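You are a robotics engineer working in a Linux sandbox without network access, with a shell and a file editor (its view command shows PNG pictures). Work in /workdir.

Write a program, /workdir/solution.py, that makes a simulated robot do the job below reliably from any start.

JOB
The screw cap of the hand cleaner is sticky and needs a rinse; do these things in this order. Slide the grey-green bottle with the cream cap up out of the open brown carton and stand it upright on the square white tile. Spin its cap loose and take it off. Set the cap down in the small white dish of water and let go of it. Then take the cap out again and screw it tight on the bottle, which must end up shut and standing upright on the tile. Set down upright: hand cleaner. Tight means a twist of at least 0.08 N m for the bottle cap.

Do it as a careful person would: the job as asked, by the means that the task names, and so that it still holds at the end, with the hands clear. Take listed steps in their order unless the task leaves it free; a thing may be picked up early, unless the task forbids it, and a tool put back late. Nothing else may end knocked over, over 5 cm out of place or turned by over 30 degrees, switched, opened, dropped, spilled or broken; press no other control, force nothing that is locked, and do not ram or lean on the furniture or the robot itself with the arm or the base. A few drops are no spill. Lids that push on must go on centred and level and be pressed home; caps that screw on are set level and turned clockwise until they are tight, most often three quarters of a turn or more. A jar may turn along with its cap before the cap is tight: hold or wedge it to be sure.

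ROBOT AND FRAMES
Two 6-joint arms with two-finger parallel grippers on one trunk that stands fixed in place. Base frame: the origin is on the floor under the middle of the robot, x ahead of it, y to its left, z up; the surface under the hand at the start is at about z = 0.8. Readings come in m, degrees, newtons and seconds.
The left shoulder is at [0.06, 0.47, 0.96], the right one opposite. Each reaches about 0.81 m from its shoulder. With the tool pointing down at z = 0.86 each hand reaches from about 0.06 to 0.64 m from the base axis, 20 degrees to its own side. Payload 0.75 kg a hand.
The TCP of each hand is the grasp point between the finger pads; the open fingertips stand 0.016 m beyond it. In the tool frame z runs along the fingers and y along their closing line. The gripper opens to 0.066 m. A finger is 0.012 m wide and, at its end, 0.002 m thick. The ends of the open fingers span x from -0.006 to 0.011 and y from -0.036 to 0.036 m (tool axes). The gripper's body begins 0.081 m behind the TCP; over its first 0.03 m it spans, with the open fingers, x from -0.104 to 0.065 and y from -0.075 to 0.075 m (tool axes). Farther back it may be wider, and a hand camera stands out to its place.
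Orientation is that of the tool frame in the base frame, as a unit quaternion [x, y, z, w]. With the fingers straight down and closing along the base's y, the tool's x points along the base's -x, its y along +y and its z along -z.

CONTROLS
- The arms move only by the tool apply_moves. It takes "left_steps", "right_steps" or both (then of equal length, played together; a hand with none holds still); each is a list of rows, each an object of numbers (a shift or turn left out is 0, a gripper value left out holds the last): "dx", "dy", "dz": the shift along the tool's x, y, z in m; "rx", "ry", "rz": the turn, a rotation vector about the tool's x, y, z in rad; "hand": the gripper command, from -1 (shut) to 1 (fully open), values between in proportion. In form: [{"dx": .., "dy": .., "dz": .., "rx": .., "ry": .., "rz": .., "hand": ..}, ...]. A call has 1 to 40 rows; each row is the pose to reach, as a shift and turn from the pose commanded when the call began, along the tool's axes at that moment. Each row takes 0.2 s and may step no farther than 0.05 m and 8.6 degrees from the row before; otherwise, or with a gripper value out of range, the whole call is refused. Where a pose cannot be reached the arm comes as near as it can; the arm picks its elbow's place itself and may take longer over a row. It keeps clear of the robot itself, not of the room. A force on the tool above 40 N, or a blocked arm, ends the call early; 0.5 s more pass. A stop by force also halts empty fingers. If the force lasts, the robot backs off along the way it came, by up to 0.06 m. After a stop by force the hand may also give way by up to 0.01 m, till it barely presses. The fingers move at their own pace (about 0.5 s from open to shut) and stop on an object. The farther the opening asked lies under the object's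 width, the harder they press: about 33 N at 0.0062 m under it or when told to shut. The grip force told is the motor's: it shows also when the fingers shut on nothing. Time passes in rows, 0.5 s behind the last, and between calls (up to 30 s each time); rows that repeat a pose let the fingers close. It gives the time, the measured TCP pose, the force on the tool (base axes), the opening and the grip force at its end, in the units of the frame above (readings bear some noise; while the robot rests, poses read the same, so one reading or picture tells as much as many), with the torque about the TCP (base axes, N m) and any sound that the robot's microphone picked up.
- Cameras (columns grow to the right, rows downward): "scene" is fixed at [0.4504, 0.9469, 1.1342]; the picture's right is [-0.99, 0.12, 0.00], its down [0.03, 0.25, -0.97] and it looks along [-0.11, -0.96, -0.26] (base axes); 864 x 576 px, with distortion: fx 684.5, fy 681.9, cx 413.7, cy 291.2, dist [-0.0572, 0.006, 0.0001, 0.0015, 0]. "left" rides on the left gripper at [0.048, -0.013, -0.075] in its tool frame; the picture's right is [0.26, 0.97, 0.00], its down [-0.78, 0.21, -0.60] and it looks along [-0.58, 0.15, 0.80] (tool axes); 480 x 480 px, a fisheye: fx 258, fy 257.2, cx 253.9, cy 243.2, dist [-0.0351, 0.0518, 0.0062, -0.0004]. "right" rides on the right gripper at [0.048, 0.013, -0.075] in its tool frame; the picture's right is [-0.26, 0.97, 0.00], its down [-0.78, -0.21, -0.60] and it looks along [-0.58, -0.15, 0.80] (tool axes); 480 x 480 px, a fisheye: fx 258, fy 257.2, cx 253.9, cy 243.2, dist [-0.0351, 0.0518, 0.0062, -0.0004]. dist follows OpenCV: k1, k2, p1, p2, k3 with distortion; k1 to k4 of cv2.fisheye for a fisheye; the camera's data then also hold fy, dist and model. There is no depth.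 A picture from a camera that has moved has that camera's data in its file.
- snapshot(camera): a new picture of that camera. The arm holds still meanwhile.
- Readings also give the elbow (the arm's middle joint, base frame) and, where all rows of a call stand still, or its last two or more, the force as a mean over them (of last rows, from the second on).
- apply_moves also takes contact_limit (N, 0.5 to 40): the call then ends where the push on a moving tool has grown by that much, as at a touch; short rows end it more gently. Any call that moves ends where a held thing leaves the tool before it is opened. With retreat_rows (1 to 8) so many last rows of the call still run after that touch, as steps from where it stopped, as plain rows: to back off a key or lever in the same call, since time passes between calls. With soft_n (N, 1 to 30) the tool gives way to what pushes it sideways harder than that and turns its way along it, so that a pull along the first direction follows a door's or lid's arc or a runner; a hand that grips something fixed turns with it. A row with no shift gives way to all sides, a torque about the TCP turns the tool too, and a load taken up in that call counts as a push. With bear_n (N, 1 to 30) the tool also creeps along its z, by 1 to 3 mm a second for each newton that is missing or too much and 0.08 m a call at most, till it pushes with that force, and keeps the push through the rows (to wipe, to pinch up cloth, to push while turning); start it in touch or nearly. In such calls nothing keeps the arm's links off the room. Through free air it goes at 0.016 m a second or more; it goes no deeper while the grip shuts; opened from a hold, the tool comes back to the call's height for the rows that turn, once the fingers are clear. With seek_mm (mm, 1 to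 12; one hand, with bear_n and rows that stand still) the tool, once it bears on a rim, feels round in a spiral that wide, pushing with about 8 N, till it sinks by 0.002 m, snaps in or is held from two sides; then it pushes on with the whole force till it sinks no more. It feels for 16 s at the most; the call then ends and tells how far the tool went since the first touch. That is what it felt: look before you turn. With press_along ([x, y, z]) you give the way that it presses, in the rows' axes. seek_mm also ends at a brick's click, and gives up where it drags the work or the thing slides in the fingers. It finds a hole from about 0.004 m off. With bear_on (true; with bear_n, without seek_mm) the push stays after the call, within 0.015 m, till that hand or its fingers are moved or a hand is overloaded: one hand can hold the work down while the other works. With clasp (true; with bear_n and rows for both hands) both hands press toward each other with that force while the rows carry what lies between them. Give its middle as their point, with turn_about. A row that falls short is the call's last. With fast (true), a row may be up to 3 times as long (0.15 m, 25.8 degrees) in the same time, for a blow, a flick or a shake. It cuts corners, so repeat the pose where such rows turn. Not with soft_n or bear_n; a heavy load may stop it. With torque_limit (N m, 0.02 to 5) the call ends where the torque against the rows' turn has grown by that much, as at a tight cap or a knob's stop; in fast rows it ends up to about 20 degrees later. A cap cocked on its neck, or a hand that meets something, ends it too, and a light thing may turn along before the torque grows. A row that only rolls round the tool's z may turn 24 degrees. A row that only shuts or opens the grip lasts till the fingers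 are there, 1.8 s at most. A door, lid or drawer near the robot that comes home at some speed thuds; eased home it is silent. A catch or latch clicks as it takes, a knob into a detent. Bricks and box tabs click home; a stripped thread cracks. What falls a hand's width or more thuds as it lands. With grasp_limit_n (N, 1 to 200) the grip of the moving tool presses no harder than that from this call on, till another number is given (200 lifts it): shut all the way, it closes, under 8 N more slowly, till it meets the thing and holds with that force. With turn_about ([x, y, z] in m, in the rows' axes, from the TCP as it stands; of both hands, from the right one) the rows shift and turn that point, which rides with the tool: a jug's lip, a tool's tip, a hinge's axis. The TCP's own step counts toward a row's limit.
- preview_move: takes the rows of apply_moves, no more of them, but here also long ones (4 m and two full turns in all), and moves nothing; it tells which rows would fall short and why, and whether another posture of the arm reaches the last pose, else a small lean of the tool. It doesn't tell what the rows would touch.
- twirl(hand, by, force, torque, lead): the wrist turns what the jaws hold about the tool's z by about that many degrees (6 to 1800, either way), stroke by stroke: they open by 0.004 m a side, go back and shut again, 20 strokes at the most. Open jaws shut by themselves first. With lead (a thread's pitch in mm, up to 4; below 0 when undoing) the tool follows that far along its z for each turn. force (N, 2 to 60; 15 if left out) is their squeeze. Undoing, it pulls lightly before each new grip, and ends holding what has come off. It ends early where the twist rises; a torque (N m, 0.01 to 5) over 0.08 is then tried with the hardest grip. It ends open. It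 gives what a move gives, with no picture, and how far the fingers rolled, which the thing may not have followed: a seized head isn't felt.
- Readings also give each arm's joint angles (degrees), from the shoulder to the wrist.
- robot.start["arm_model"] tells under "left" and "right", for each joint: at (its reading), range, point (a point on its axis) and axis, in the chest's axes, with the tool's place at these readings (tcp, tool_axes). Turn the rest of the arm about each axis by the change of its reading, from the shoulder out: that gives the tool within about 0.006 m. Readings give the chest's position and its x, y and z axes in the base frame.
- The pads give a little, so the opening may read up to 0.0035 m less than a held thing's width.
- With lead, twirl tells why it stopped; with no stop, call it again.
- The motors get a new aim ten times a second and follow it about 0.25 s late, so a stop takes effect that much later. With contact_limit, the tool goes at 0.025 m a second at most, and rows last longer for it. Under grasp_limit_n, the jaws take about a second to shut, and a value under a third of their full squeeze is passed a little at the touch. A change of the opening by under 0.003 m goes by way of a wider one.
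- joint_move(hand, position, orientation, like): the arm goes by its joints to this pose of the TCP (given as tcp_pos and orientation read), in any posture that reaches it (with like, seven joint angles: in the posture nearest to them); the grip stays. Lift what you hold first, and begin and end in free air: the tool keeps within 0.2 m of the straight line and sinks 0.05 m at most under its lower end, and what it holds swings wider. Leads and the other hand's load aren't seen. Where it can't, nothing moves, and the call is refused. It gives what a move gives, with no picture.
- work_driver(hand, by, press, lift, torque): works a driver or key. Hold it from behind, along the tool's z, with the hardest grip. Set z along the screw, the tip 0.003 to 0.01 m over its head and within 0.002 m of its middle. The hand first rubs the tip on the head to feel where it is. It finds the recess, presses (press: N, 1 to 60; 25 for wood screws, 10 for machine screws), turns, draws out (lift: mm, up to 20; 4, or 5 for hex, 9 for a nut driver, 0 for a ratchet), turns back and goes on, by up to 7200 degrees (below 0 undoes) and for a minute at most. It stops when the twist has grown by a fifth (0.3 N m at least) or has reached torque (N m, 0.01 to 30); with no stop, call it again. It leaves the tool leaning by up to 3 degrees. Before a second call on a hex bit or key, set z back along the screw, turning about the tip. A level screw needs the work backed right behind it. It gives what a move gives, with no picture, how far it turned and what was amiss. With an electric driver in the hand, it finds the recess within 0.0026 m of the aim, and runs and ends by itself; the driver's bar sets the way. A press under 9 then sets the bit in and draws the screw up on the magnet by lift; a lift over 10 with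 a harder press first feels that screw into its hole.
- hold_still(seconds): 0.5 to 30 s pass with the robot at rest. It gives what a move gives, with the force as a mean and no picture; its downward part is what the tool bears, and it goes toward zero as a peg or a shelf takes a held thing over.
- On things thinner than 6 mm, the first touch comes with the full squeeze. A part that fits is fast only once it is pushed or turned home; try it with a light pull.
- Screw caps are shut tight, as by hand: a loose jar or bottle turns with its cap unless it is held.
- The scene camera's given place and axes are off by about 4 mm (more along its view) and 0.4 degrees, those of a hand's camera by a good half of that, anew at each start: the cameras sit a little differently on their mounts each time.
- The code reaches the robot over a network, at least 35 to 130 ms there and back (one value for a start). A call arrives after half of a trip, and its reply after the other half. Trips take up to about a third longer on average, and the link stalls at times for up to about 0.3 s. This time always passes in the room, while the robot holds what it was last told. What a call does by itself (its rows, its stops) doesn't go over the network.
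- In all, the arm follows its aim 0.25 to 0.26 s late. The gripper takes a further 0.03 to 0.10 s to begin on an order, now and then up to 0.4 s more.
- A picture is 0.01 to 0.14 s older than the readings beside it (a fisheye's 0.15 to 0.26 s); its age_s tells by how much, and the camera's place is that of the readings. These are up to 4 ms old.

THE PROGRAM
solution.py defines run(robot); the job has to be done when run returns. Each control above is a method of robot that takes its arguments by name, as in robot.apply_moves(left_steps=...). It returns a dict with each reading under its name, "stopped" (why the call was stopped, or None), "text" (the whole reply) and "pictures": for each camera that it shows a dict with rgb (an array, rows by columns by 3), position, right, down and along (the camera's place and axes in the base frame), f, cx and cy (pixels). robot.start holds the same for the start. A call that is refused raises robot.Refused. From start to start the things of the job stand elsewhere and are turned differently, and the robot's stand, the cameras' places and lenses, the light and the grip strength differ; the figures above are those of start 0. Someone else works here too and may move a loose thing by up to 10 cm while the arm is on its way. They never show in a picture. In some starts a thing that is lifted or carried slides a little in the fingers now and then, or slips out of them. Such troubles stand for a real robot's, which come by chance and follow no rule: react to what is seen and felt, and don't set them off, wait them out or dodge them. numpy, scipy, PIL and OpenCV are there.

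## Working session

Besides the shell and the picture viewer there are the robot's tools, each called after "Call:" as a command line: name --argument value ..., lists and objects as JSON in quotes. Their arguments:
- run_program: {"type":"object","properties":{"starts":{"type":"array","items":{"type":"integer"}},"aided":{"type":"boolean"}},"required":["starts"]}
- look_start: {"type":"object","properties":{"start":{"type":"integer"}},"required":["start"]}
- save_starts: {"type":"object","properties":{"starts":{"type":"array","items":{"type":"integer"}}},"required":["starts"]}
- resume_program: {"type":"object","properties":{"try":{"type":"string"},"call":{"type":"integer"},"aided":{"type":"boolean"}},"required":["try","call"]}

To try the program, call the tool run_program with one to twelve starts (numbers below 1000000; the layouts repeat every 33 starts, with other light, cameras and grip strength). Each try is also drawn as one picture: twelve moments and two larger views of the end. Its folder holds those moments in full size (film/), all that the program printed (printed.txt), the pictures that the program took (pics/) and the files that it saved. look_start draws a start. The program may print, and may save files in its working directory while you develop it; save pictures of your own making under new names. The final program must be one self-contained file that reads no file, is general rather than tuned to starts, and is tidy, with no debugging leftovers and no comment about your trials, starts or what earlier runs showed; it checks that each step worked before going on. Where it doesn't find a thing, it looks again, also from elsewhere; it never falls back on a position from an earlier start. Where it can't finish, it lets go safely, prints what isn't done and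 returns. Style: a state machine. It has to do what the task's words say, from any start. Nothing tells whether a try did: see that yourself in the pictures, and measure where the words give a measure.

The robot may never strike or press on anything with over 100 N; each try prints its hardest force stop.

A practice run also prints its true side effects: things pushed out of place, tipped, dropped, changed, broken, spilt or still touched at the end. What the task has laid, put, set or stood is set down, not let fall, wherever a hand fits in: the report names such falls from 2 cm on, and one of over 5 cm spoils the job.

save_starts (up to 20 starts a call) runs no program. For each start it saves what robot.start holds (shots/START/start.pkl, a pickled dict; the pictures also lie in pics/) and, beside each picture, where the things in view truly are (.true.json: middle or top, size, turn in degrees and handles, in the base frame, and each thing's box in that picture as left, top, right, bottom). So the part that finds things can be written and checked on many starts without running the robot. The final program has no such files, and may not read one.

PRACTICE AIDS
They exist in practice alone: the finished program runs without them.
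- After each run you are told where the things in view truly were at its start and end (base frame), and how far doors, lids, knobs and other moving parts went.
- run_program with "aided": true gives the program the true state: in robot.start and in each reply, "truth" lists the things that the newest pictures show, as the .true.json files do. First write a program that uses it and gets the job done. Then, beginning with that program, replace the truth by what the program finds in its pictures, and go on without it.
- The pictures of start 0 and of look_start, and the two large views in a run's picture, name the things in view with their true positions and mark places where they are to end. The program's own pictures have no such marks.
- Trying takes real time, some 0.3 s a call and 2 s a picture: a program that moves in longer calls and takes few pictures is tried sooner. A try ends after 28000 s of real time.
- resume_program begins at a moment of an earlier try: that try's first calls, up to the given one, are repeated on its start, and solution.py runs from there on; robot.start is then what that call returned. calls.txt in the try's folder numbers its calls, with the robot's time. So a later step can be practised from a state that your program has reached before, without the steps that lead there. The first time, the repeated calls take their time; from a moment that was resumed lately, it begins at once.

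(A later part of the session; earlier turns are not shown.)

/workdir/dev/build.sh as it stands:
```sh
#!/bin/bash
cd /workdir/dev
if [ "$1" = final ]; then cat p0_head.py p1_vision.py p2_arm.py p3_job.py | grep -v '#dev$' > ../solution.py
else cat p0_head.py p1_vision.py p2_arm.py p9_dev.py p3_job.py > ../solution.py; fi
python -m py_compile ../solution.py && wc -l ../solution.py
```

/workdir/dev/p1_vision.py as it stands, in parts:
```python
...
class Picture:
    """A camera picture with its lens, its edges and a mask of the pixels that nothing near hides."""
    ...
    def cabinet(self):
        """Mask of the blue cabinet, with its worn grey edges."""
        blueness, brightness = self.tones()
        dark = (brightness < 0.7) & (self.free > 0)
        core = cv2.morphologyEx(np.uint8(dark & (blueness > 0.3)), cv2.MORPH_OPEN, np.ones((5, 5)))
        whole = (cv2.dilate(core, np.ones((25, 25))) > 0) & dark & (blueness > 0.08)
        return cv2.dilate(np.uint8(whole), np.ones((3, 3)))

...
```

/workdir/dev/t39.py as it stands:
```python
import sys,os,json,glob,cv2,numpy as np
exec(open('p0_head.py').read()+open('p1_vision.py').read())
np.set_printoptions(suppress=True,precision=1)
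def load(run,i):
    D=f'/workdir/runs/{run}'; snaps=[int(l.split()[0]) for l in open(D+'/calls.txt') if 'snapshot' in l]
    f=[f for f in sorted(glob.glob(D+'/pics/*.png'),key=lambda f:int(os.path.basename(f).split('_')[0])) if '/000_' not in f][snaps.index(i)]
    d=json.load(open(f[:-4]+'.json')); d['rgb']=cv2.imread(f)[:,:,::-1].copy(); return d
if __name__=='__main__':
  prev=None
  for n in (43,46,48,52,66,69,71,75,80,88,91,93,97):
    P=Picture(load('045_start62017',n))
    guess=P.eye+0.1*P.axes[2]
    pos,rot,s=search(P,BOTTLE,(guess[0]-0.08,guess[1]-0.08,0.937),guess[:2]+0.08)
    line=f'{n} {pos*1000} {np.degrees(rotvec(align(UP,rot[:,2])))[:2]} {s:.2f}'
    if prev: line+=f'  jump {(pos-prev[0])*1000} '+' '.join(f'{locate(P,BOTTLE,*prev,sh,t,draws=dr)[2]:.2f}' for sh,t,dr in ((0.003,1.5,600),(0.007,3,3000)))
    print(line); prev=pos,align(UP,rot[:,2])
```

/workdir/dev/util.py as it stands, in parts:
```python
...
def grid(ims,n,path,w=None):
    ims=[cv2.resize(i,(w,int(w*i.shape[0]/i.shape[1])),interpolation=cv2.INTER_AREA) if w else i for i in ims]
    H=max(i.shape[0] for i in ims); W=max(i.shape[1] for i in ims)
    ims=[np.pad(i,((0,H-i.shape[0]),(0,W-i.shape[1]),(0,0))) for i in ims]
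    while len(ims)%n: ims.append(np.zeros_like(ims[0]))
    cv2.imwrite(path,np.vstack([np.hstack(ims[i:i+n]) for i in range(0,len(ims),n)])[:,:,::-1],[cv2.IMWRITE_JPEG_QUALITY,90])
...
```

Call:
run_program --starts '[62026,73000,73001,73002,73003,73004,73005,73006,73007,73008,73009,73010]'

```text
start 62026: the program ran to its end; ended at 438 s after 246 calls; force stops 0; side effects: none; picture: runs/055_start62026/film.png
truly, at the start (base frame, m): hand cleaner bottle middle [0.495, -0.062, 0.869], turned 66.0 degrees; baking tile top [0.494, 0.103, 0.805], turned 171.0 degrees; bottle cap middle [0.495, -0.062, 0.936], turned 66.0 degrees; mixing dish top [0.495, 0.41, 0.804], turned 8.0 degrees; baking tile middle [0.494, 0.103, 0.803], turned 171.0 degrees; open carton middle [0.5, -0.07, 0.842], turned 90.0 degrees; mixing dish middle [0.495, 0.41, 0.813], turned 8.0 degrees; top left small parts cabinet drawer middle [0.65, 0.43, 1.048], slid to 0.0 (shut 0.0, open 0.125); second left small parts cabinet drawer middle [0.65, 0.43, 0.975], slid to 0.0 (shut 0.0, open 0.125)
truly, at the end (base frame, m): hand cleaner bottle middle [0.465, 0.128, 0.871], turned -37.0 degrees; baking tile top [0.494, 0.103, 0.805], turned 171.0 degrees; bottle cap middle [0.465, 0.128, 0.938], turned 78.0 degrees; mixing dish top [0.49, 0.412, 0.804], turned 6.0 degrees; top left small parts cabinet drawer middle [0.65, 0.43, 1.048], slid to 0.0 (shut 0.0, open 0.125); second left small parts cabinet drawer middle [0.65, 0.43, 0.975], slid to 0.0 (shut 0.0, open 0.125); mixing dish middle [0.49, 0.412, 0.813], turned 6.0 degrees; open carton middle [0.5, -0.07, 0.842], turned 90.0 degrees; second second small parts cabinet drawer middle [0.65, 0.527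, 0.975], slid to 0.0 (shut 0.0, open 0.125); third left small parts cabinet drawer middle [0.65, 0.43, 0.902], slid to 0.0 (shut 0.0, open 0.125)
truly, parts that move: top left small parts cabinet drawer slides from 0 (shut) to 125 (open) mm: 0 at the start, 0 to 0 on the way, 0 at the end; second left small parts cabinet drawer slides from 0 (shut) to 125 (open) mm: 0 at the start, 0 to 0 on the way, 0 at the end; second second small parts cabinet drawer slides from 0 (shut) to 125 (open) mm: 0 at the start, 0 to 0 on the way, 0 at the end; third left small parts cabinet drawer slides from 0 (shut) to 125 (open) mm: 0 at the start, 0 to 0 on the way, 0 at the end; third second small parts cabinet drawer slides from 0 (shut) to 125 (open) mm: 0 at the start, 0 to 0 on the way, 0 at the end; bottom left small parts cabinet drawer slides from 0 (shut) to 125 (open) mm: 0 at the start, 0 to 0 on the way, 0 at the end; bottom second small parts cabinet drawer slides from 0 (shut) to 125 (open) mm: 0 at the start, 0 to 0 on the way, 0 at the end
The cap is rinsed and tight, and the bottle stands on the tile.

start 73000: the program ran to its end; ended at 398 s after 225 calls; force stops 0; side effects: none; picture: runs/055_start73000/film.png
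truly, at the start (base frame, m): hand cleaner bottle middle [0.495, -0.112, 0.869], turned 66.0 degrees; baking tile top [0.487, 0.075, 0.805], turned 12.0 degrees; bottle cap middle [0.495, -0.112, 0.936], turned 66.0 degrees; mixing dish top [0.46, 0.246, 0.804], turned 79.0 degrees; baking tile middle [0.487, 0.075, 0.803], turned 12.0 degrees; mixing dish middle [0.46, 0.246, 0.813], turned 79.0 degrees; open carton middle [0.5, -0.12, 0.842], turned 90.0 degrees; top left small parts cabinet drawer middle [0.65, 0.38, 1.048], slid to 0.0 (shut 0.0, open 0.125); second left small parts cabinet drawer middle [0.65, 0.38, 0.975], slid to 0.0 (shut 0.0, open 0.125); marbled clay charm middle [0.649, 0.38, 0.96], turned 180.0 degrees; third left small parts cabinet drawer middle [0.65, 0.38, 0.902], slid to 0.0 (shut 0.0, open 0.125); marbled clay charm middle [0.649, 0.38, 0.887], turned 140.0 degrees
truly, at the end (base frame, m): hand cleaner bottle middle [0.462, 0.096, 0.871], turned -52.0 degrees; baking tile top [0.487, 0.075, 0.805], turned 12.0 degrees; bottle cap middle [0.462, 0.096, 0.938], turned -8.0 degrees; mixing dish top [0.46, 0.244, 0.804], turned 80.0 degrees; top left small parts cabinet drawer middle [0.65, 0.38, 1.048], slid to 0.0 (shut 0.0, open 0.125); top second small parts cabinet drawer middle [0.65, 0.477, 1.048], slid to 0.0 (shut 0.0, open 0.125); second left small parts cabinet drawer middle [0.65, 0.38, 0.975], slid to 0.0 (shut 0.0, open 0.125); marbled clay charm middle [0.649, 0.38, 0.96], turned 180.0 degrees; mixing dish middle [0.46, 0.244, 0.813], turned 80.0 degrees; second second small parts cabinet drawer middle [0.65, 0.477, 0.975], slid to 0.0 (shut 0.0, open 0.125); marbled clay charm middle [0.649, 0.477, 0.96], turned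 -170.0 degrees; open carton middle [0.5, -0.12, 0.842], turned 90.0 degrees; third left small parts cabinet drawer middle [0.65, 0.38, 0.902], slid to 0.0 (shut 0.0, open 0.125); marbled clay charm middle [0.649, 0.38, 0.887], turned 140.0 degrees; third second small parts cabinet drawer middle [0.65, 0.477, 0.902], slid to 0.0 (shut 0.0, open 0.125)
truly, parts that move: top left small parts cabinet drawer slides from 0 (shut) to 125 (open) mm: 0 at the start, 0 to 0 on the way, 0 at the end; second left small parts cabinet drawer slides from 0 (shut) to 125 (open) mm: 0 at the start, 0 to 0 on the way, 0 at the end; third left small parts cabinet drawer slides from 0 (shut) to 125 (open) mm: 0 at the start, 0 to 0 on the way, 0 at the end; top second small parts cabinet drawer slides from 0 (shut) to 125 (open) mm: 0 at the start, 0 to 0 on the way, 0 at the end; second second small parts cabinet drawer slides from 0 (shut) to 125 (open) mm: 0 at the start, 0 to 0 on the way, 0 at the end; third second small parts cabinet drawer slides from 0 (shut) to 125 (open) mm: 0 at the start, 0 to 0 on the way, 0 at the end; bottom left small parts cabinet drawer slides from 0 (shut) to 125 (open) mm: 0 at the start, 0 to 0 on the way, 0 at the end; bottom second small parts cabinet drawer slides from 0 (shut) to 125 (open) mm: 0 at the start, 0 to 0 on the way, 0 at the end
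The cap is rinsed and tight, and the bottle stands on the tile.

start 73001: the program ran to its end; ended at 412 s after 233 calls; force stops 0; side effects: none; picture: runs/055_start73001/film.png
truly, at the start (base frame, m): hand cleaner bottle middle [0.495, -0.062, 0.869], turned 66.0 degrees; baking tile top [0.374, 0.108, 0.805], turned 180.0 degrees; bottle cap middle [0.495, -0.062, 0.936], turned 66.0 degrees; mixing dish top [0.543, 0.208, 0.804], turned 22.0 degrees; open carton middle [0.5, -0.07, 0.842], turned 90.0 degrees; baking tile middle [0.374, 0.108, 0.803], turned 180.0 degrees; mixing dish middle [0.543, 0.208, 0.813], turned 22.0 degrees
truly, at the end (base frame, m): hand cleaner bottle middle [0.373, 0.1, 0.871], turned -72.0 degrees; baking tile top [0.374, 0.108, 0.805], turned 180.0 degrees; bottle cap middle [0.373, 0.1, 0.938], turned 52.0 degrees; mixing dish top [0.544, 0.21, 0.804], turned 22.0 degrees; top left small parts cabinet drawer middle [0.65, 0.43, 1.048], slid to 0.0 (shut 0.0, open 0.125); second left small parts cabinet drawer middle [0.65, 0.43, 0.975], slid to 0.0 (shut 0.0, open 0.125); marbled clay charm middle [0.649, 0.43, 0.96], turned 180.0 degrees; open carton middle [0.5, -0.07, 0.842], turned 90.0 degrees; baking tile middle [0.374, 0.108, 0.803], turned 180.0 degrees; mixing dish middle [0.544, 0.21, 0.813], turned 22.0 degrees
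truly, parts that move: top left small parts cabinet drawer slides from 0 (shut) to 125 (open) mm: 0 at the start, 0 to 0 on the way, 0 at the end; second left small parts cabinet drawer slides from 0 (shut) to 125 (open) mm: 0 at the start, 0 to 0 on the way, 0 at the end
The cap is rinsed and tight, and the bottle stands on the tile.

start 73002: the program ran to its end; ended at 473 s after 290 calls; force stops 0; side effects: none; picture: runs/055_start73002/film.png
truly, at the start (base frame, m): hand cleaner bottle middle [0.495, -0.062, 0.869], turned 66.0 degrees; baking tile top [0.534, 0.125, 0.805], turned -142.0 degrees; bottle cap middle [0.495, -0.062, 0.936], turned 66.0 degrees; mixing dish top [0.445, 0.316, 0.804], turned -102.0 degrees; open carton middle [0.5, -0.07, 0.842], turned 90.0 degrees; mixing dish middle [0.445, 0.316, 0.813], turned -102.0 degrees; baking tile middle [0.534, 0.125, 0.803], turned -142.0 degrees
truly, at the end (base frame, m): hand cleaner bottle middle [0.535, 0.125, 0.871], turned 7.0 degrees; baking tile top [0.534, 0.125, 0.805], turned -142.0 degrees; bottle cap middle [0.535, 0.125, 0.938], turned 33.0 degrees; mixing dish top [0.445, 0.316, 0.804], turned -102.0 degrees; mixing dish middle [0.445, 0.316, 0.813], turned -102.0 degrees; open carton middle [0.5, -0.07, 0.842], turned 90.0 degrees
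The cap is rinsed and tight, and the bottle stands on the tile.

start 73003: the program ran to its end; ended at 397 s after 221 calls; force stops 0; side effects: none; picture: runs/055_start73003/film.png
truly, at the start (base frame, m): hand cleaner bottle middle [0.495, -0.062, 0.869], turned 66.0 degrees; baking tile top [0.424, 0.121, 0.805], turned -22.0 degrees; bottle cap middle [0.495, -0.062, 0.936], turned 66.0 degrees; mixing dish top [0.422, 0.394, 0.804], turned 99.0 degrees; baking tile middle [0.424, 0.121, 0.803], turned -22.0 degrees; mixing dish middle [0.422, 0.394, 0.813], turned 99.0 degrees; open carton middle [0.5, -0.07, 0.842], turned 90.0 degrees
truly, at the end (base frame, m): hand cleaner bottle middle [0.433, 0.114, 0.871], turned -86.0 degrees; baking tile top [0.424, 0.121, 0.805], turned -22.0 degrees; bottle cap middle [0.433, 0.114, 0.938], turned -39.0 degrees; mixing dish top [0.421, 0.394, 0.804], turned 99.0 degrees; mixing dish middle [0.421, 0.394, 0.813], turned 99.0 degrees; open carton middle [0.5, -0.07, 0.842], turned 90.0 degrees; baking tile middle [0.424, 0.121, 0.803], turned -22.0 degrees
The cap is rinsed and tight, and the bottle stands on the tile.

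start 73004: the program ran to its end; ended at 398 s after 234 calls; force stops 0; side effects: none; picture: runs/055_start73004/film.png
truly, at the start (base frame, m): hand cleaner bottle middle [0.495, -0.062, 0.869], turned 66.0 degrees; baking tile top [0.516, 0.119, 0.805], turned -112.0 degrees; bottle cap middle [0.495, -0.062, 0.936], turned 66.0 degrees; mixing dish top [0.531, 0.298, 0.804], turned 104.0 degrees; open carton middle [0.5, -0.07, 0.842], turned 90.0 degrees; baking tile middle [0.516, 0.119, 0.803], turned -112.0 degrees; mixing dish middle [0.531, 0.298, 0.813], turned 104.0 degrees; second left small parts cabinet drawer middle [0.65, 0.43, 0.975], slid to 0.0 (shut 0.0, open 0.125)
truly, at the end (base frame, m): hand cleaner bottle middle [0.498, 0.152, 0.871], turned -28.0 degrees; baking tile top [0.516, 0.119, 0.805], turned -112.0 degrees; bottle cap middle [0.498, 0.152, 0.938], turned 88.0 degrees; mixing dish top [0.531, 0.298, 0.804], turned 104.0 degrees; second left small parts cabinet drawer middle [0.65, 0.43, 0.975], slid to 0.0 (shut 0.0, open 0.125); open carton middle [0.5, -0.07, 0.842], turned 90.0 degrees; mixing dish middle [0.531, 0.298, 0.813], turned 104.0 degrees; third left small parts cabinet drawer middle [0.65, 0.43, 0.902], slid to 0.0 (shut 0.0, open 0.125)
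truly, parts that move: second left small parts cabinet drawer slides from 0 (shut) to 125 (open) mm: 0 at the start, 0 to 0 on the way, 0 at the end; third left small parts cabinet drawer slides from 0 (shut) to 125 (open) mm: 0 at the start, 0 to 0 on the way, 0 at the end; bottom left small parts cabinet drawer slides from 0 (shut) to 125 (open) mm: 0 at the start, 0 to 0 on the way, 0 at the end
The cap is rinsed and tight, and the bottle stands on the tile.

start 73005: the program ran to its end; ended at 436 s after 259 calls; force stops 0; side effects: none; picture: runs/055_start73005/film.png
truly, at the start (base frame, m): hand cleaner bottle middle [0.495, -0.062, 0.869], turned 66.0 degrees; baking tile top [0.41, 0.145, 0.805], turned 89.0 degrees; bottle cap middle [0.495, -0.062, 0.936], turned 66.0 degrees; mixing dish top [0.405, 0.319, 0.804], turned -160.0 degrees; open carton middle [0.5, -0.07, 0.842], turned 90.0 degrees; baking tile middle [0.41, 0.145, 0.803], turned 89.0 degrees; mixing dish middle [0.405, 0.319, 0.813], turned -160.0 degrees
truly, at the end (base frame, m): hand cleaner bottle middle [0.41, 0.14, 0.871], turned -57.0 degrees; baking tile top [0.41, 0.145, 0.805], turned 89.0 degrees; bottle cap middle [0.41, 0.14, 0.938], turned 52.0 degrees; mixing dish top [0.405, 0.319, 0.804], turned -160.0 degrees; mixing dish middle [0.405, 0.319, 0.813], turned -160.0 degrees; baking tile middle [0.41, 0.145, 0.803], turned 89.0 degrees; open carton middle [0.5, -0.07, 0.842], turned 90.0 degrees
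The cap is rinsed and tight, and the bottle stands on the tile.

start 73006: the program ran to its end; ended at 472 s after 283 calls; force stops 0; side effects: none; picture: runs/055_start73006/film.png
truly, at the start (base frame, m): hand cleaner bottle middle [0.545, -0.062, 0.869], turned 66.0 degrees; baking tile top [0.593, 0.14, 0.805], turned 111.0 degrees; bottle cap middle [0.545, -0.062, 0.936], turned 66.0 degrees; mixing dish top [0.571, 0.351, 0.804], turned 167.0 degrees; mixing dish middle [0.571, 0.351, 0.813], turned 167.0 degrees; baking tile middle [0.593, 0.14, 0.803], turned 111.0 degrees; top left small parts cabinet drawer middle [0.7, 0.43, 1.048], slid to 0.0 (shut 0.0, open 0.125); second left small parts cabinet drawer middle [0.7, 0.43, 0.975], slid to 0.0 (shut 0.0, open 0.125); marbled clay charm middle [0.699, 0.43, 0.96], turned 180.0 degrees; third left small parts cabinet drawer middle [0.7, 0.43, 0.902], slid to 0.0 (shut 0.0, open 0.125); open carton middle [0.55, -0.07, 0.842], turned 90.0 degrees; marbled clay charm middle [0.699, 0.43, 0.887], turned 140.0 degrees; bottom left small parts cabinet drawer middle [0.7, 0.43, 0.829], slid to 0.0 (shut 0.0, open 0.125); spool of waxed cord middle [0.699, 0.429, 0.824], turned 90.0 degrees
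truly, at the end (base frame, m): hand cleaner bottle middle [0.566, 0.17, 0.871], turned -110.0 degrees; baking tile top [0.593, 0.14, 0.805], turned 111.0 degrees; bottle cap middle [0.566, 0.17, 0.938], turned -62.0 degrees; mixing dish top [0.571, 0.352, 0.804], turned 168.0 degrees; top left small parts cabinet drawer middle [0.7, 0.43, 1.048], slid to 0.0 (shut 0.0, open 0.125); mixing dish middle [0.571, 0.352, 0.813], turned 168.0 degrees; open carton middle [0.55, -0.07, 0.842], turned 90.0 degrees; second left small parts cabinet drawer middle [0.7, 0.43, 0.975], slid to 0.0 (shut 0.0, open 0.125); marbled clay charm middle [0.699, 0.43, 0.96], turned 180.0 degrees
truly, parts that move: top left small parts cabinet drawer slides from 0 (shut) to 125 (open) mm: 0 at the start, 0 to 0 on the way, 0 at the end; second left small parts cabinet drawer slides from 0 (shut) to 125 (open) mm: 0 at the start, 0 to 0 on the way, 0 at the end; third left small parts cabinet drawer slides from 0 (shut) to 125 (open) mm: 0 at the start, 0 to 0 on the way, 0 at the end; bottom left small parts cabinet drawer slides from 0 (shut) to 125 (open) mm: 0 at the start, 0 to 0 on the way, 0 at the end
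The cap is rinsed and tight, and the bottle stands on the tile.

start 73007: the program ran to its end; ended at 488 s after 294 calls; force stops 0; side effects: none; picture: runs/055_start73007/film.png
truly, at the start (base frame, m): hand cleaner bottle middle [0.495, -0.012, 0.869], turned 66.0 degrees; baking tile top [0.527, 0.173, 0.805], turned -97.0 degrees; bottle cap middle [0.495, -0.012, 0.936], turned 66.0 degrees; mixing dish top [0.417, 0.392, 0.804], turned 74.0 degrees; open carton middle [0.5, -0.02, 0.842], turned 90.0 degrees; mixing dish middle [0.417, 0.392, 0.813], turned 74.0 degrees; baking tile middle [0.527, 0.173, 0.803], turned -97.0 degrees; top left small parts cabinet drawer middle [0.65, 0.48, 1.048], slid to 0.0 (shut 0.0, open 0.125); second left small parts cabinet drawer middle [0.65, 0.48, 0.975], slid to 0.0 (shut 0.0, open 0.125); marbled clay charm middle [0.649, 0.48, 0.96], turned 180.0 degrees; clay mould pack middle [0.724, -0.142, 0.824], turned -43.0 degrees; third left small parts cabinet drawer middle [0.65, 0.48, 0.902], slid to 0.0 (shut 0.0, open 0.125); marbled clay charm middle [0.649, 0.48, 0.887], turned 140.0 degrees
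truly, at the end (base frame, m): hand cleaner bottle middle [0.502, 0.185, 0.871], turned -6.0 degrees; baking tile top [0.527, 0.173, 0.805], turned -97.0 degrees; bottle cap middle [0.502, 0.185, 0.938], turned 120.0 degrees; mixing dish top [0.417, 0.392, 0.804], turned 74.0 degrees; mixing dish middle [0.417, 0.392, 0.813], turned 74.0 degrees; top left small parts cabinet drawer middle [0.65, 0.48, 1.048], slid to 0.0 (shut 0.0, open 0.125); second left small parts cabinet drawer middle [0.65, 0.48, 0.975], slid to 0.0 (shut 0.0, open 0.125); marbled clay charm middle [0.649, 0.48, 0.96], turned 180.0 degrees; open carton middle [0.5, -0.02, 0.842], turned 90.0 degrees; baking tile middle [0.527, 0.173, 0.803], turned -97.0 degrees; third left small parts cabinet drawer middle [0.65, 0.48, 0.902], slid to 0.0 (shut 0.0, open 0.125)
truly, parts that move: top left small parts cabinet drawer slides from 0 (shut) to 125 (open) mm: 0 at the start, 0 to 0 on the way, 0 at the end; second left small parts cabinet drawer slides from 0 (shut) to 125 (open) mm: 0 at the start, 0 to 0 on the way, 0 at the end; third left small parts cabinet drawer slides from 0 (shut) to 125 (open) mm: 0 at the start, 0 to 0 on the way, 0 at the end
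The cap is rinsed and tight, and the bottle stands on the tile.

start 73008: the program ran to its end; ended at 428 s after 243 calls; force stops 0; side effects: none; picture: runs/055_start73008/film.png
truly, at the start (base frame, m): hand cleaner bottle middle [0.495, -0.112, 0.869], turned 66.0 degrees; baking tile top [0.418, 0.074, 0.805], turned 168.0 degrees; bottle cap middle [0.495, -0.112, 0.936], turned 66.0 degrees; mixing dish top [0.439, 0.288, 0.804], turned 79.0 degrees; baking tile middle [0.418, 0.074, 0.803], turned 168.0 degrees; open carton middle [0.5, -0.12, 0.842], turned 90.0 degrees; mixing dish middle [0.439, 0.288, 0.813], turned 79.0 degrees
truly, at the end (base frame, m): hand cleaner bottle middle [0.403, 0.09, 0.871], turned -114.0 degrees; baking tile top [0.418, 0.074, 0.805], turned 168.0 degrees; bottle cap middle [0.403, 0.09, 0.938], turned 1.0 degrees; mixing dish top [0.439, 0.288, 0.804], turned 79.0 degrees; mixing dish middle [0.439, 0.288, 0.813], turned 79.0 degrees; open carton middle [0.5, -0.12, 0.842], turned 90.0 degrees
The cap is rinsed and tight, and the bottle stands on the tile.

start 73009: the program ran to its end; ended at 486 s after 273 calls; force stops 0; side effects: none; picture: runs/055_start73009/film.png
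truly, at the start (base frame, m): hand cleaner bottle middle [0.545, -0.112, 0.869], turned 66.0 degrees; baking tile top [0.512, 0.056, 0.805], turned -87.0 degrees; bottle cap middle [0.545, -0.112, 0.936], turned 66.0 degrees; mixing dish top [0.408, 0.232, 0.804], turned 19.0 degrees; mixing dish middle [0.408, 0.232, 0.813], turned 19.0 degrees; baking tile middle [0.512, 0.056, 0.803], turned -87.0 degrees; open carton middle [0.55, -0.12, 0.842], turned 90.0 degrees
truly, at the end (base frame, m): hand cleaner bottle middle [0.511, 0.06, 0.871], turned -78.0 degrees; baking tile top [0.512, 0.056, 0.805], turned -87.0 degrees; bottle cap middle [0.511, 0.06, 0.938], turned -46.0 degrees; mixing dish top [0.408, 0.232, 0.804], turned 19.0 degrees; mixing dish middle [0.408, 0.232, 0.813], turned 19.0 degrees; open carton middle [0.55, -0.12, 0.842], turned 90.0 degrees
The cap is rinsed and tight, and the bottle stands on the tile.

start 73010: the program ran to its end; ended at 240 s after 130 calls; force stops 12, the hardest at 40 N; side effects: none; picture: runs/055_start73010/film.png
truly, at the start (base frame, m): hand cleaner bottle middle [0.495, -0.062, 0.869], turned 66.0 degrees; baking tile top [0.519, 0.12, 0.805], turned -111.0 degrees; bottle cap middle [0.495, -0.062, 0.936], turned 66.0 degrees; mixing dish top [0.539, 0.329, 0.804], turned 118.0 degrees; open carton middle [0.5, -0.07, 0.842], turned 90.0 degrees; baking tile middle [0.519, 0.12, 0.803], turned -111.0 degrees; mixing dish middle [0.539, 0.329, 0.813], turned 118.0 degrees
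truly, at the end (base frame, m): hand cleaner bottle middle [0.503, 0.14, 0.871], turned 97.0 degrees; baking tile top [0.519, 0.12, 0.805], turned -111.0 degrees; bottle cap middle [0.503, 0.14, 0.941], turned -144.0 degrees; mixing dish top [0.539, 0.329, 0.804], turned 118.0 degrees; baking tile middle [0.519, 0.12, 0.803], turned -111.0 degrees; mixing dish middle [0.539, 0.329, 0.813], turned 118.0 degrees; open carton middle [0.5, -0.07, 0.842], turned 90.0 degrees; clay block middle [0.822, 0.201, 0.808], turned 65.0 degrees
: the arm was stopped (stopped in row 13 (left hand): the arm was blocked (hand on something outside); the commanded pose is now the measured one).
Setback: the arm was stopped (stopped in row 3 (left hand): the force on the tool passed its limit at 40 N (the readings are from after the stop); the commanded pose is now the measured one).
Setback: the arm was stopped (stopped in row 7 (left hand): the force on the tool passed its limit at 40 N (the readings are from after the stop); the commanded pose is now the measured one).
Setback: the arm was stopped (stopped in row 6 (left hand): the force on the tool passed its limit at 40 N (the readings are from after the stop); the commanded pose is now the measured one).
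Setback: the arm was stopped (stopped in row 5 (left hand): the force on the tool passed its limit at 40 N (the readings are from after the stop); the commanded pose is now the measured one).
Setback: the arm was stopped (stopped in row 5 (left hand): the force on the tool passed its limit at 40 N (the readings are from after the stop); the commanded pose is now the measured one).
Setback: the arm was stopped (stopped in row 5 (left hand): the force on the tool passed its limit at 40 N (the readings are from after the stop); the commanded pose is now the measured one).
Setback: the arm was stopped (stopped in row 5 (left hand): the force on the tool passed its limit at 40 N (the readings are from after the stop); the commanded pose is now the measured one).
Setback: the arm was stopped (stopped in row 5 (left hand): the force on the tool passed its limit at 40 N (the readings are from after the stop); the commanded pose is now the measured one).
Setback: the arm was stopped (stopped in row 5 (left hand): the force on the tool passed its limit at 40 N (the readings are from after the stop); the commanded pose is now the measured one).
Setback: the arm was stopped (stopped in row 5 (left hand): the force on the tool passed its limit at 40 N (the readings are from after the stop); the commanded pose is now the measured one).
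Setback: the arm was stopped (stopped in row 5 (left hand): the force on the tool passed its limit at 40 N (the readings are from after the stop); the commanded pose is now the measured one).
Setback: the arm was stopped (stopped in row 5 (left hand): the force on the tool passed its limit at 40 N (the readings are from after the stop); the commanded pose is now the measured one).
Not done: rinsing the cap, shutting the bottle.
```

View /workdir/runs/055_start73010/film.png

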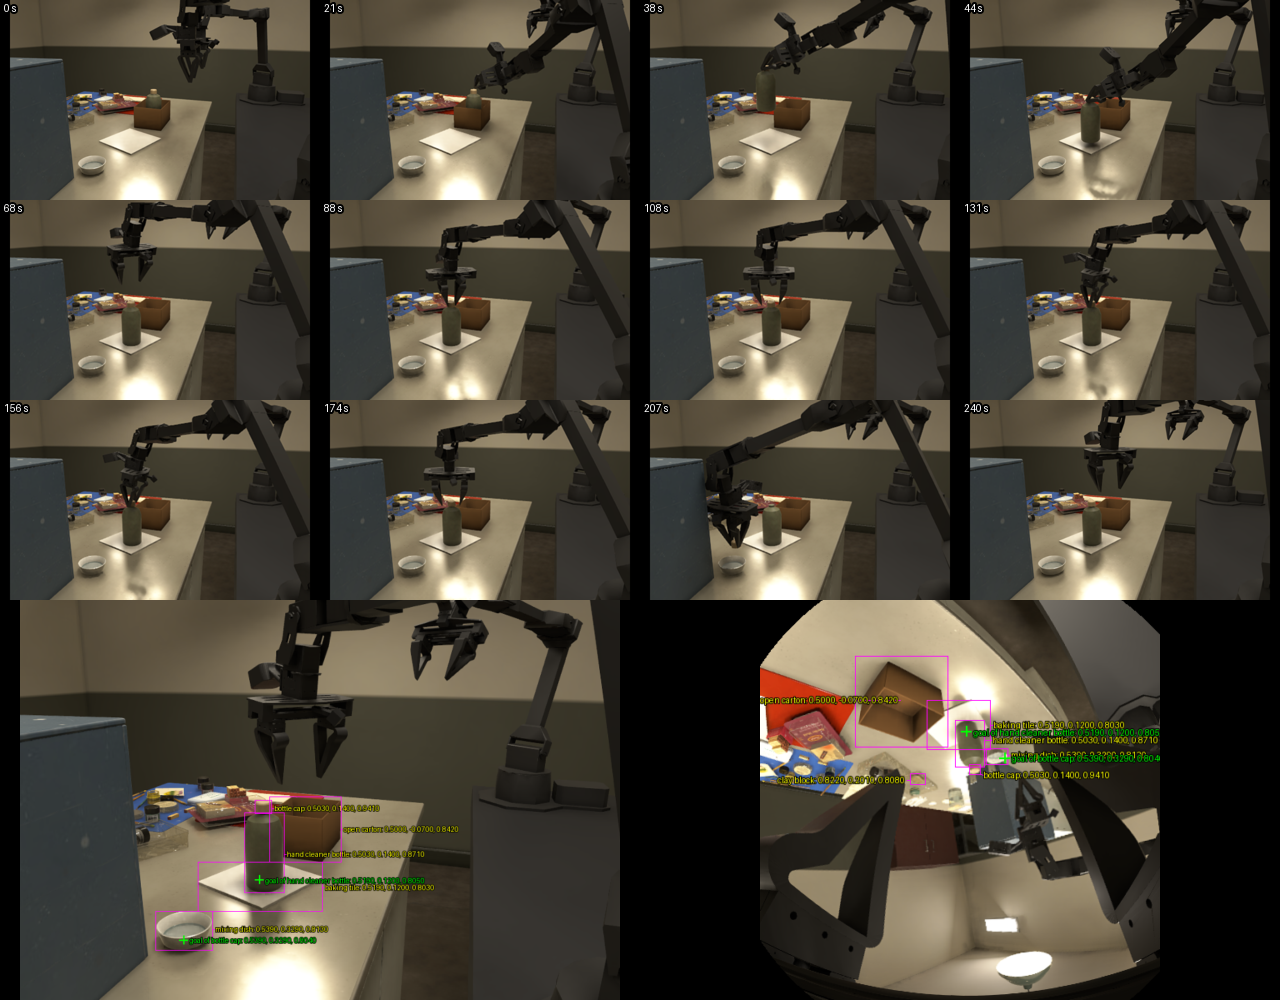

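```bash
cd /workdir/dev; cat ../runs/055_start73010/printed.txt | cut -c1-200 | head -5; awk '{printf "%s:%s:%s ", $1,$2,substr($4,1,1)}' ../runs/055_start73010/calls.txt | fold -w 200 | head -30
```

```text
Setback: the arm was stopped (stopped in row 13 (left hand): the arm was blocked (hand on something outside); the commanded pose is now the measured one).
Setback: the arm was stopped (stopped in row 3 (left hand): the force on the tool passed its limit at 40 N (the readings are from after the stop); the commanded pose is now the measured one).
Setback: the arm was stopped (stopped in row 7 (left hand): the force on the tool passed its limit at 40 N (the readings are from after the stop); the commanded pose is now the measured one).
Setback: the arm was stopped (stopped in row 6 (left hand): the force on the tool passed its limit at 40 N (the readings are from after the stop); the commanded pose is now the measured one).
Setback: the arm was stopped (stopped in row 5 (left hand): the force on the tool passed its limit at 40 N (the readings are from after the stop); the commanded pose is now the measured one).
1:4.0:a 2:7.3:a 3:7.4:s 4:15.3:a 5:17.1:a 6:17.1:s 7:20.6:a 8:22.3:a 9:22.4:s 10:24.5:a 11:26.3:a 12:26.4:s 13:28.3:a 14:28.4:s 15:30.1:a 16:32.0:a 17:34.4:a 18:34.5:s 19:37.8:a 20:40.1:a 21:40.2:s 22
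:42.6:a 23:44.0:a 24:44.0:s 25:44.4:s 26:46.9:a 27:48.3:a 28:49.7:a 29:52.1:a 30:54.3:a 31:56.3:a 32:58.0:a 33:60.8:a 34:60.9:s 35:67.7:a 36:69.5:a 37:69.6:s 38:72.3:a 39:73.7:a 40:73.9:s 41:75.5:a 42
:75.5:s 43:78.0:a 44:78.1:s 45:81.2:a 46:82.5:a 47:82.6:s 48:84.5:a 49:84.6:s 50:87.5:a 51:90.5:a 52:92.5:a 53:94.7:a 54:96.0:a 55:97.4:a 56:97.5:s 57:100.3:a 58:103.3:a 59:105.3:a 60:108.0:a 61:109.4
:a 62:110.8:a 63:110.9:s 64:113.7:a 65:116.7:a 66:118.7:a 67:121.8:a 68:123.2:a 69:123.3:s 70:126.0:a 71:129.0:a 72:131.0:a 73:134.2:a 74:135.6:a 75:135.6:s 76:138.4:a 77:141.3:a 78:143.3:a 79:146.5:a
 80:147.9:a 81:147.9:s 82:150.7:a 83:153.7:a 84:155.7:a 85:158.9:a 86:160.2:a 87:161.6:a 88:161.7:s 89:164.7:a 90:167.7:a 91:169.6:a 92:172.8:a 93:174.2:a 94:175.6:a 95:175.6:s 96:178.6:a 97:181.6:a 9
8:183.6:a 99:185.6:a 100:187.0:a 101:187.0:s 102:188.7:a 103:190.3:a 104:190.3:s 105:192.3:a 106:194.7:a 107:194.7:s 108:198.6:a 109:198.7:s 110:203.8:a 111:206.9:a 112:209.1:a 113:210.2:a 114:212.2:a
 115:214.0:a 116:215.6:a 117:217.1:a 118:218.5:a 119:220.0:a 120:221.4:a 121:222.9:a 122:224.3:a 123:225.7:a 124:227.1:a 125:228.9:a 126:232.4:a 127:235.0:a 128:236.4:a 129:238.2:a 130:240.2:a 
```

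```bash
cd /workdir/dev; sed -n '/^class Picture/,/^def locate/p' p1_vision.py | sed -n 1,95p; cat > t45.py <<'E'
from t39 import *
from util import grid
run='055_start73010'; ims=[]
for n in (107,109):
    d=load(run,n); P=Picture(d); m=P.cabinet()
    im=d['rgb'].copy(); ims.append(im.copy()); im[m>0]=(255,0,0); ims.append(im)
    print(n,np.array(d['position']),m.sum())
ims.append(cv2.resize(cv2.imread('/workdir/runs/055_start73010/film/10_207s.png')[:,:,::-1],(480,480)))
grid(ims,3,'/workdir/v/a.jpg')
E
python t45.py
```

```text
class Picture:
    """A camera picture with its lens, its edges and a mask of the pixels that nothing near hides."""

    def __init__(self, data, mount=np.zeros(3)):
        self.data = data
        self.axes = np.array([data["right"], data["down"], data["along"]])
        self.eye = np.array(data["position"]) + mount @ self.axes
        self.rgb = cv2.GaussianBlur(np.float32(data["rgb"]), (0, 0), 0.7)
        self.colour = self.rgb @ OPPONENT
        self.free = np.ones(self.rgb.shape[:2], np.uint8)
        self.fields = {}

    def project(self, points):
        x, y, z = np.moveaxis((points - self.eye) @ self.axes.T, -1, 0)
        k = self.data["dist"]
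        if self.data["model"] == "fisheye":
            radius = np.hypot(x, y)
            angle = np.arctan2(radius, z)
            gain = angle * np.polyval([*k[3::-1], 1], np.minimum(angle, 1.3) ** 2) / np.maximum(radius, 1e-9)
            u, v = x * gain, y * gain
        else:
            a, b = x / np.maximum(z, 0.01), y / np.maximum(z, 0.01)
            square = np.minimum(a * a + b * b, 1.5)
            gain = np.polyval([k[4], k[1], k[0], 1], square)
            u = a * gain + 2 * k[2] * a * b + k[3] * (square + 2 * a * a)
            v = b * gain + 2 * k[3] * a * b + k[2] * (square + 2 * b * b)
        return np.stack([u * self.data["f"] + self.data["cx"], v * self.data["fy"] + self.data["cy"]], -1)

    def ground(self, pixels, point, normal):
        """Where the rays of these pixels meet a plane; rays that miss it are left out."""
        flat = (pixels - [self.data["cx"], self.data["cy"]]) / [self.data["f"], self.data["fy"]]
        angles = np.linspace(0, 1.3, 60)
        side = self.project(self.eye + np.c_[np.sin(angles), 0 * angles, np.cos(angles)] @ self.axes)
        angle = np.interp(np.linalg.norm(flat, axis=1), (side[:, 0] - self.data["cx"]) / self.data["f"], angles)
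        rays = np.c_[unit(flat) * np.sin(angle)[:, None], np.cos(angle)] @ self.axes
        rays = rays[rays @ normal < -0.05]
        return self.eye + rays * ((point - self.eye) @ normal / (rays @ normal))[:, None]

    def cover(self, corners):
        """Mask of the convex body with these corners."""
        share = np.linspace(0, 1, 6)[:, None, None, None]
        pixels = self.project(share * corners[:, None] + (1 - share) * corners).reshape(-1, 2)
        return cv2.fillConvexPoly(np.zeros_like(self.free), cv2.convexHull(np.int32(np.round(pixels))), 1)

    def hide(self, corners):
        self.free[self.cover(corners) > 0] = 0
        self.fields = {}

    @staticmethod
    def sample(image, pixels):
        pixels = np.float32(pixels if pixels.ndim == 3 else pixels[None])
        return cv2.remap(image, pixels, None, cv2.INTER_LINEAR, borderValue=0)

    def tones(self):
        """Blueness and brightness of each pixel, relative to the table's."""
        red, green, blue = np.moveaxis(self.rgb + 10, -1, 0)
        blueness = np.log(blue / red)
        bright = green > np.percentile(green, 60)
        table = bright & (blueness < np.percentile(blueness[bright], 70))
        return blueness - np.median(blueness[table]), green / np.median(green[table])

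    def warmth(self, points):
        """How much redder than green the picture is at most of these points."""
        red, green, _ = self.sample(self.rgb, self.project(points))[0].T + 10
        return np.median(np.log(red / green))

    def olive(self):
        """Mask of the broad patches that are greener than the table."""
        blueness, brightness = self.tones()
        greenness = cv2.GaussianBlur(np.log((self.rgb[..., 1] + 10) / (self.rgb[..., 0] + 10)), (0, 0), 1.2)
        greenness -= np.median(greenness[(np.abs(blueness) < 0.03) & (np.abs(brightness - 1) < 0.3)])
        patches = np.uint8((greenness - 0.3 * blueness > 0.022) & (np.abs(blueness) < 0.2)) * self.free
        return cv2.morphologyEx(patches, cv2.MORPH_OPEN, np.ones((7, 7)))

    def carton(self):
        blueness, brightness = self.tones()
        return cv2.morphologyEx(np.uint8((blueness < -0.3) & (brightness < 0.85)), cv2.MORPH_OPEN, np.ones((3, 3)))

    def hide_carton(self):
        self.free[cv2.dilate(self.carton(), cv2.getStructuringElement(cv2.MORPH_ELLIPSE, (11, 11))) > 0] = 0
        self.fields = {}

    def cabinet(self):
        """Mask of the blue cabinet, with its worn grey edges."""
        blueness, brightness = self.tones()
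        dark = (brightness < 0.7) & (self.free > 0)
        core = cv2.morphologyEx(np.uint8(dark & (blueness > 0.3)), cv2.MORPH_OPEN, np.ones((5, 5)))
        whole = (cv2.dilate(core, np.ones((25, 25))) > 0) & dark & (blueness > 0.08)
        return cv2.dilate(np.uint8(whole), np.ones((3, 3)))

    def field(self, blur):
        """Edge directions as doubled angles, of length near 1 on a clear edge."""
        if blur not in self.fields:
            smooth = cv2.GaussianBlur(self.colour, (0, 0), 0.8)
            gx, gy = cv2.Sobel(smooth, -1, 1, 0, scale=1 / 8), cv2.Sobel(smooth, -1, 0, 1, scale=1 / 8)
107 [0.3 0.3 1.2] 20855
109 [0.4 0.4 1. ] 42048
```

View /workdir/v/a.jpg

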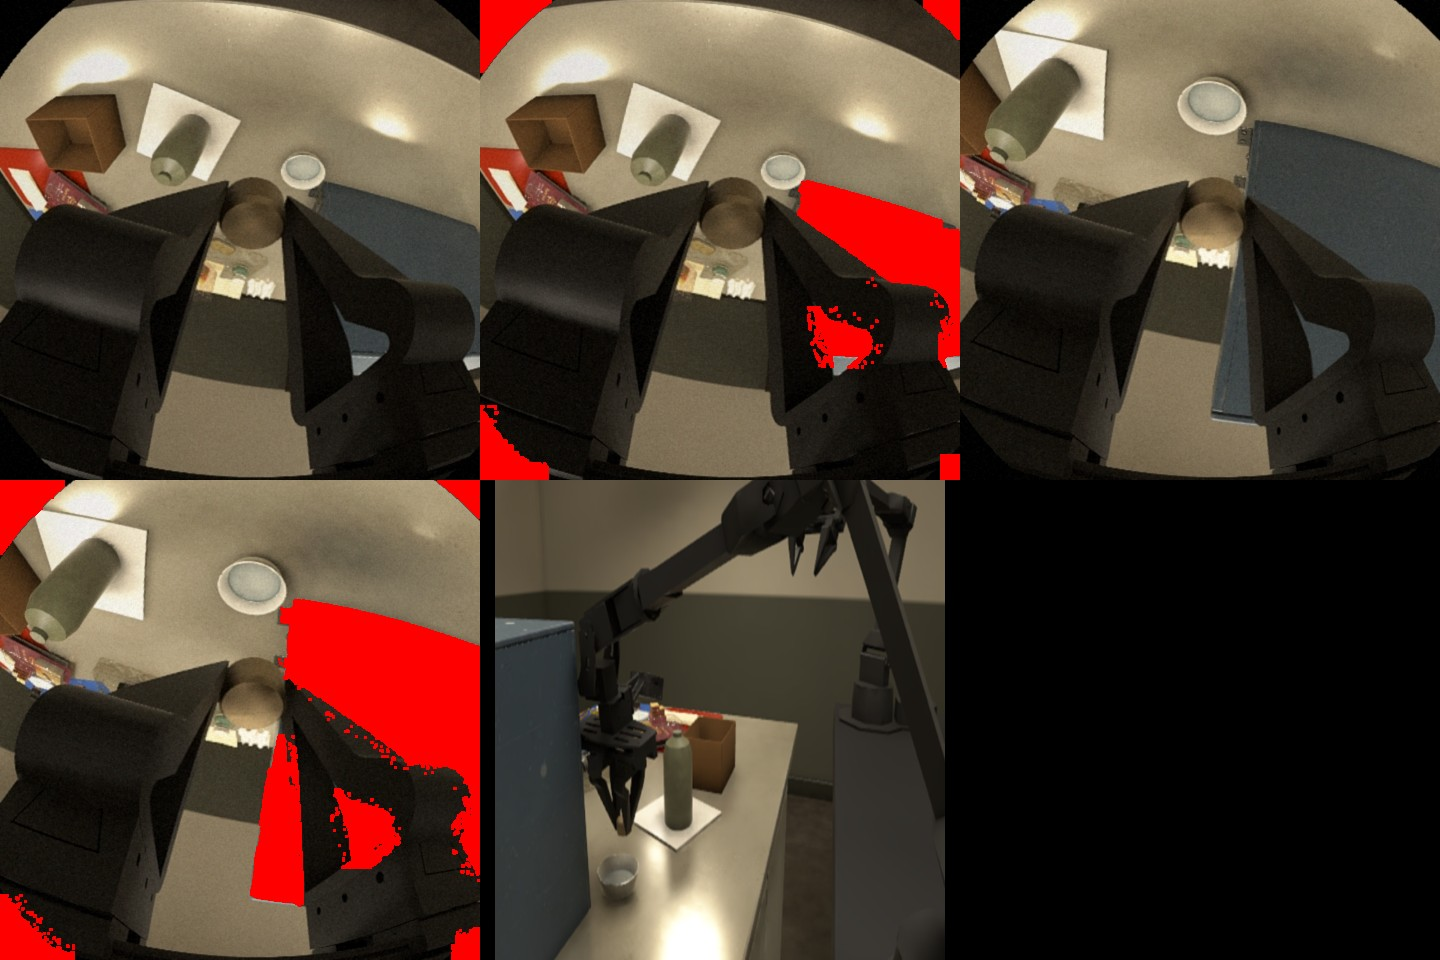

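```bash
cd /workdir/dev; ./build.sh
```

```text
1325 ../solution.py
```

Call:
run_program --starts '[73010]' --aided true

```text
start 73010: the program ran to its end; ended at 424 s after 254 calls; force stops 0; side effects: none; picture: runs/056_start73010/film.png
truly, at the start (base frame, m): hand cleaner bottle middle [0.495, -0.062, 0.869], turned 66.0 degrees; baking tile top [0.519, 0.12, 0.805], turned -111.0 degrees; bottle cap middle [0.495, -0.062, 0.936], turned 66.0 degrees; mixing dish top [0.539, 0.329, 0.804], turned 118.0 degrees; open carton middle [0.5, -0.07, 0.842], turned 90.0 degrees; baking tile middle [0.519, 0.12, 0.803], turned -111.0 degrees; mixing dish middle [0.539, 0.329, 0.813], turned 118.0 degrees
truly, at the end (base frame, m): hand cleaner bottle middle [0.503, 0.147, 0.871], turned -47.0 degrees; baking tile top [0.519, 0.12, 0.805], turned -111.0 degrees; bottle cap middle [0.503, 0.147, 0.938], turned 70.0 degrees; mixing dish top [0.537, 0.329, 0.804], turned 119.0 degrees; open carton middle [0.5, -0.07, 0.842], turned 90.0 degrees; mixing dish middle [0.537, 0.329, 0.813], turned 119.0 degrees
The cap is rinsed and tight, and the bottle stands on the tile.
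```

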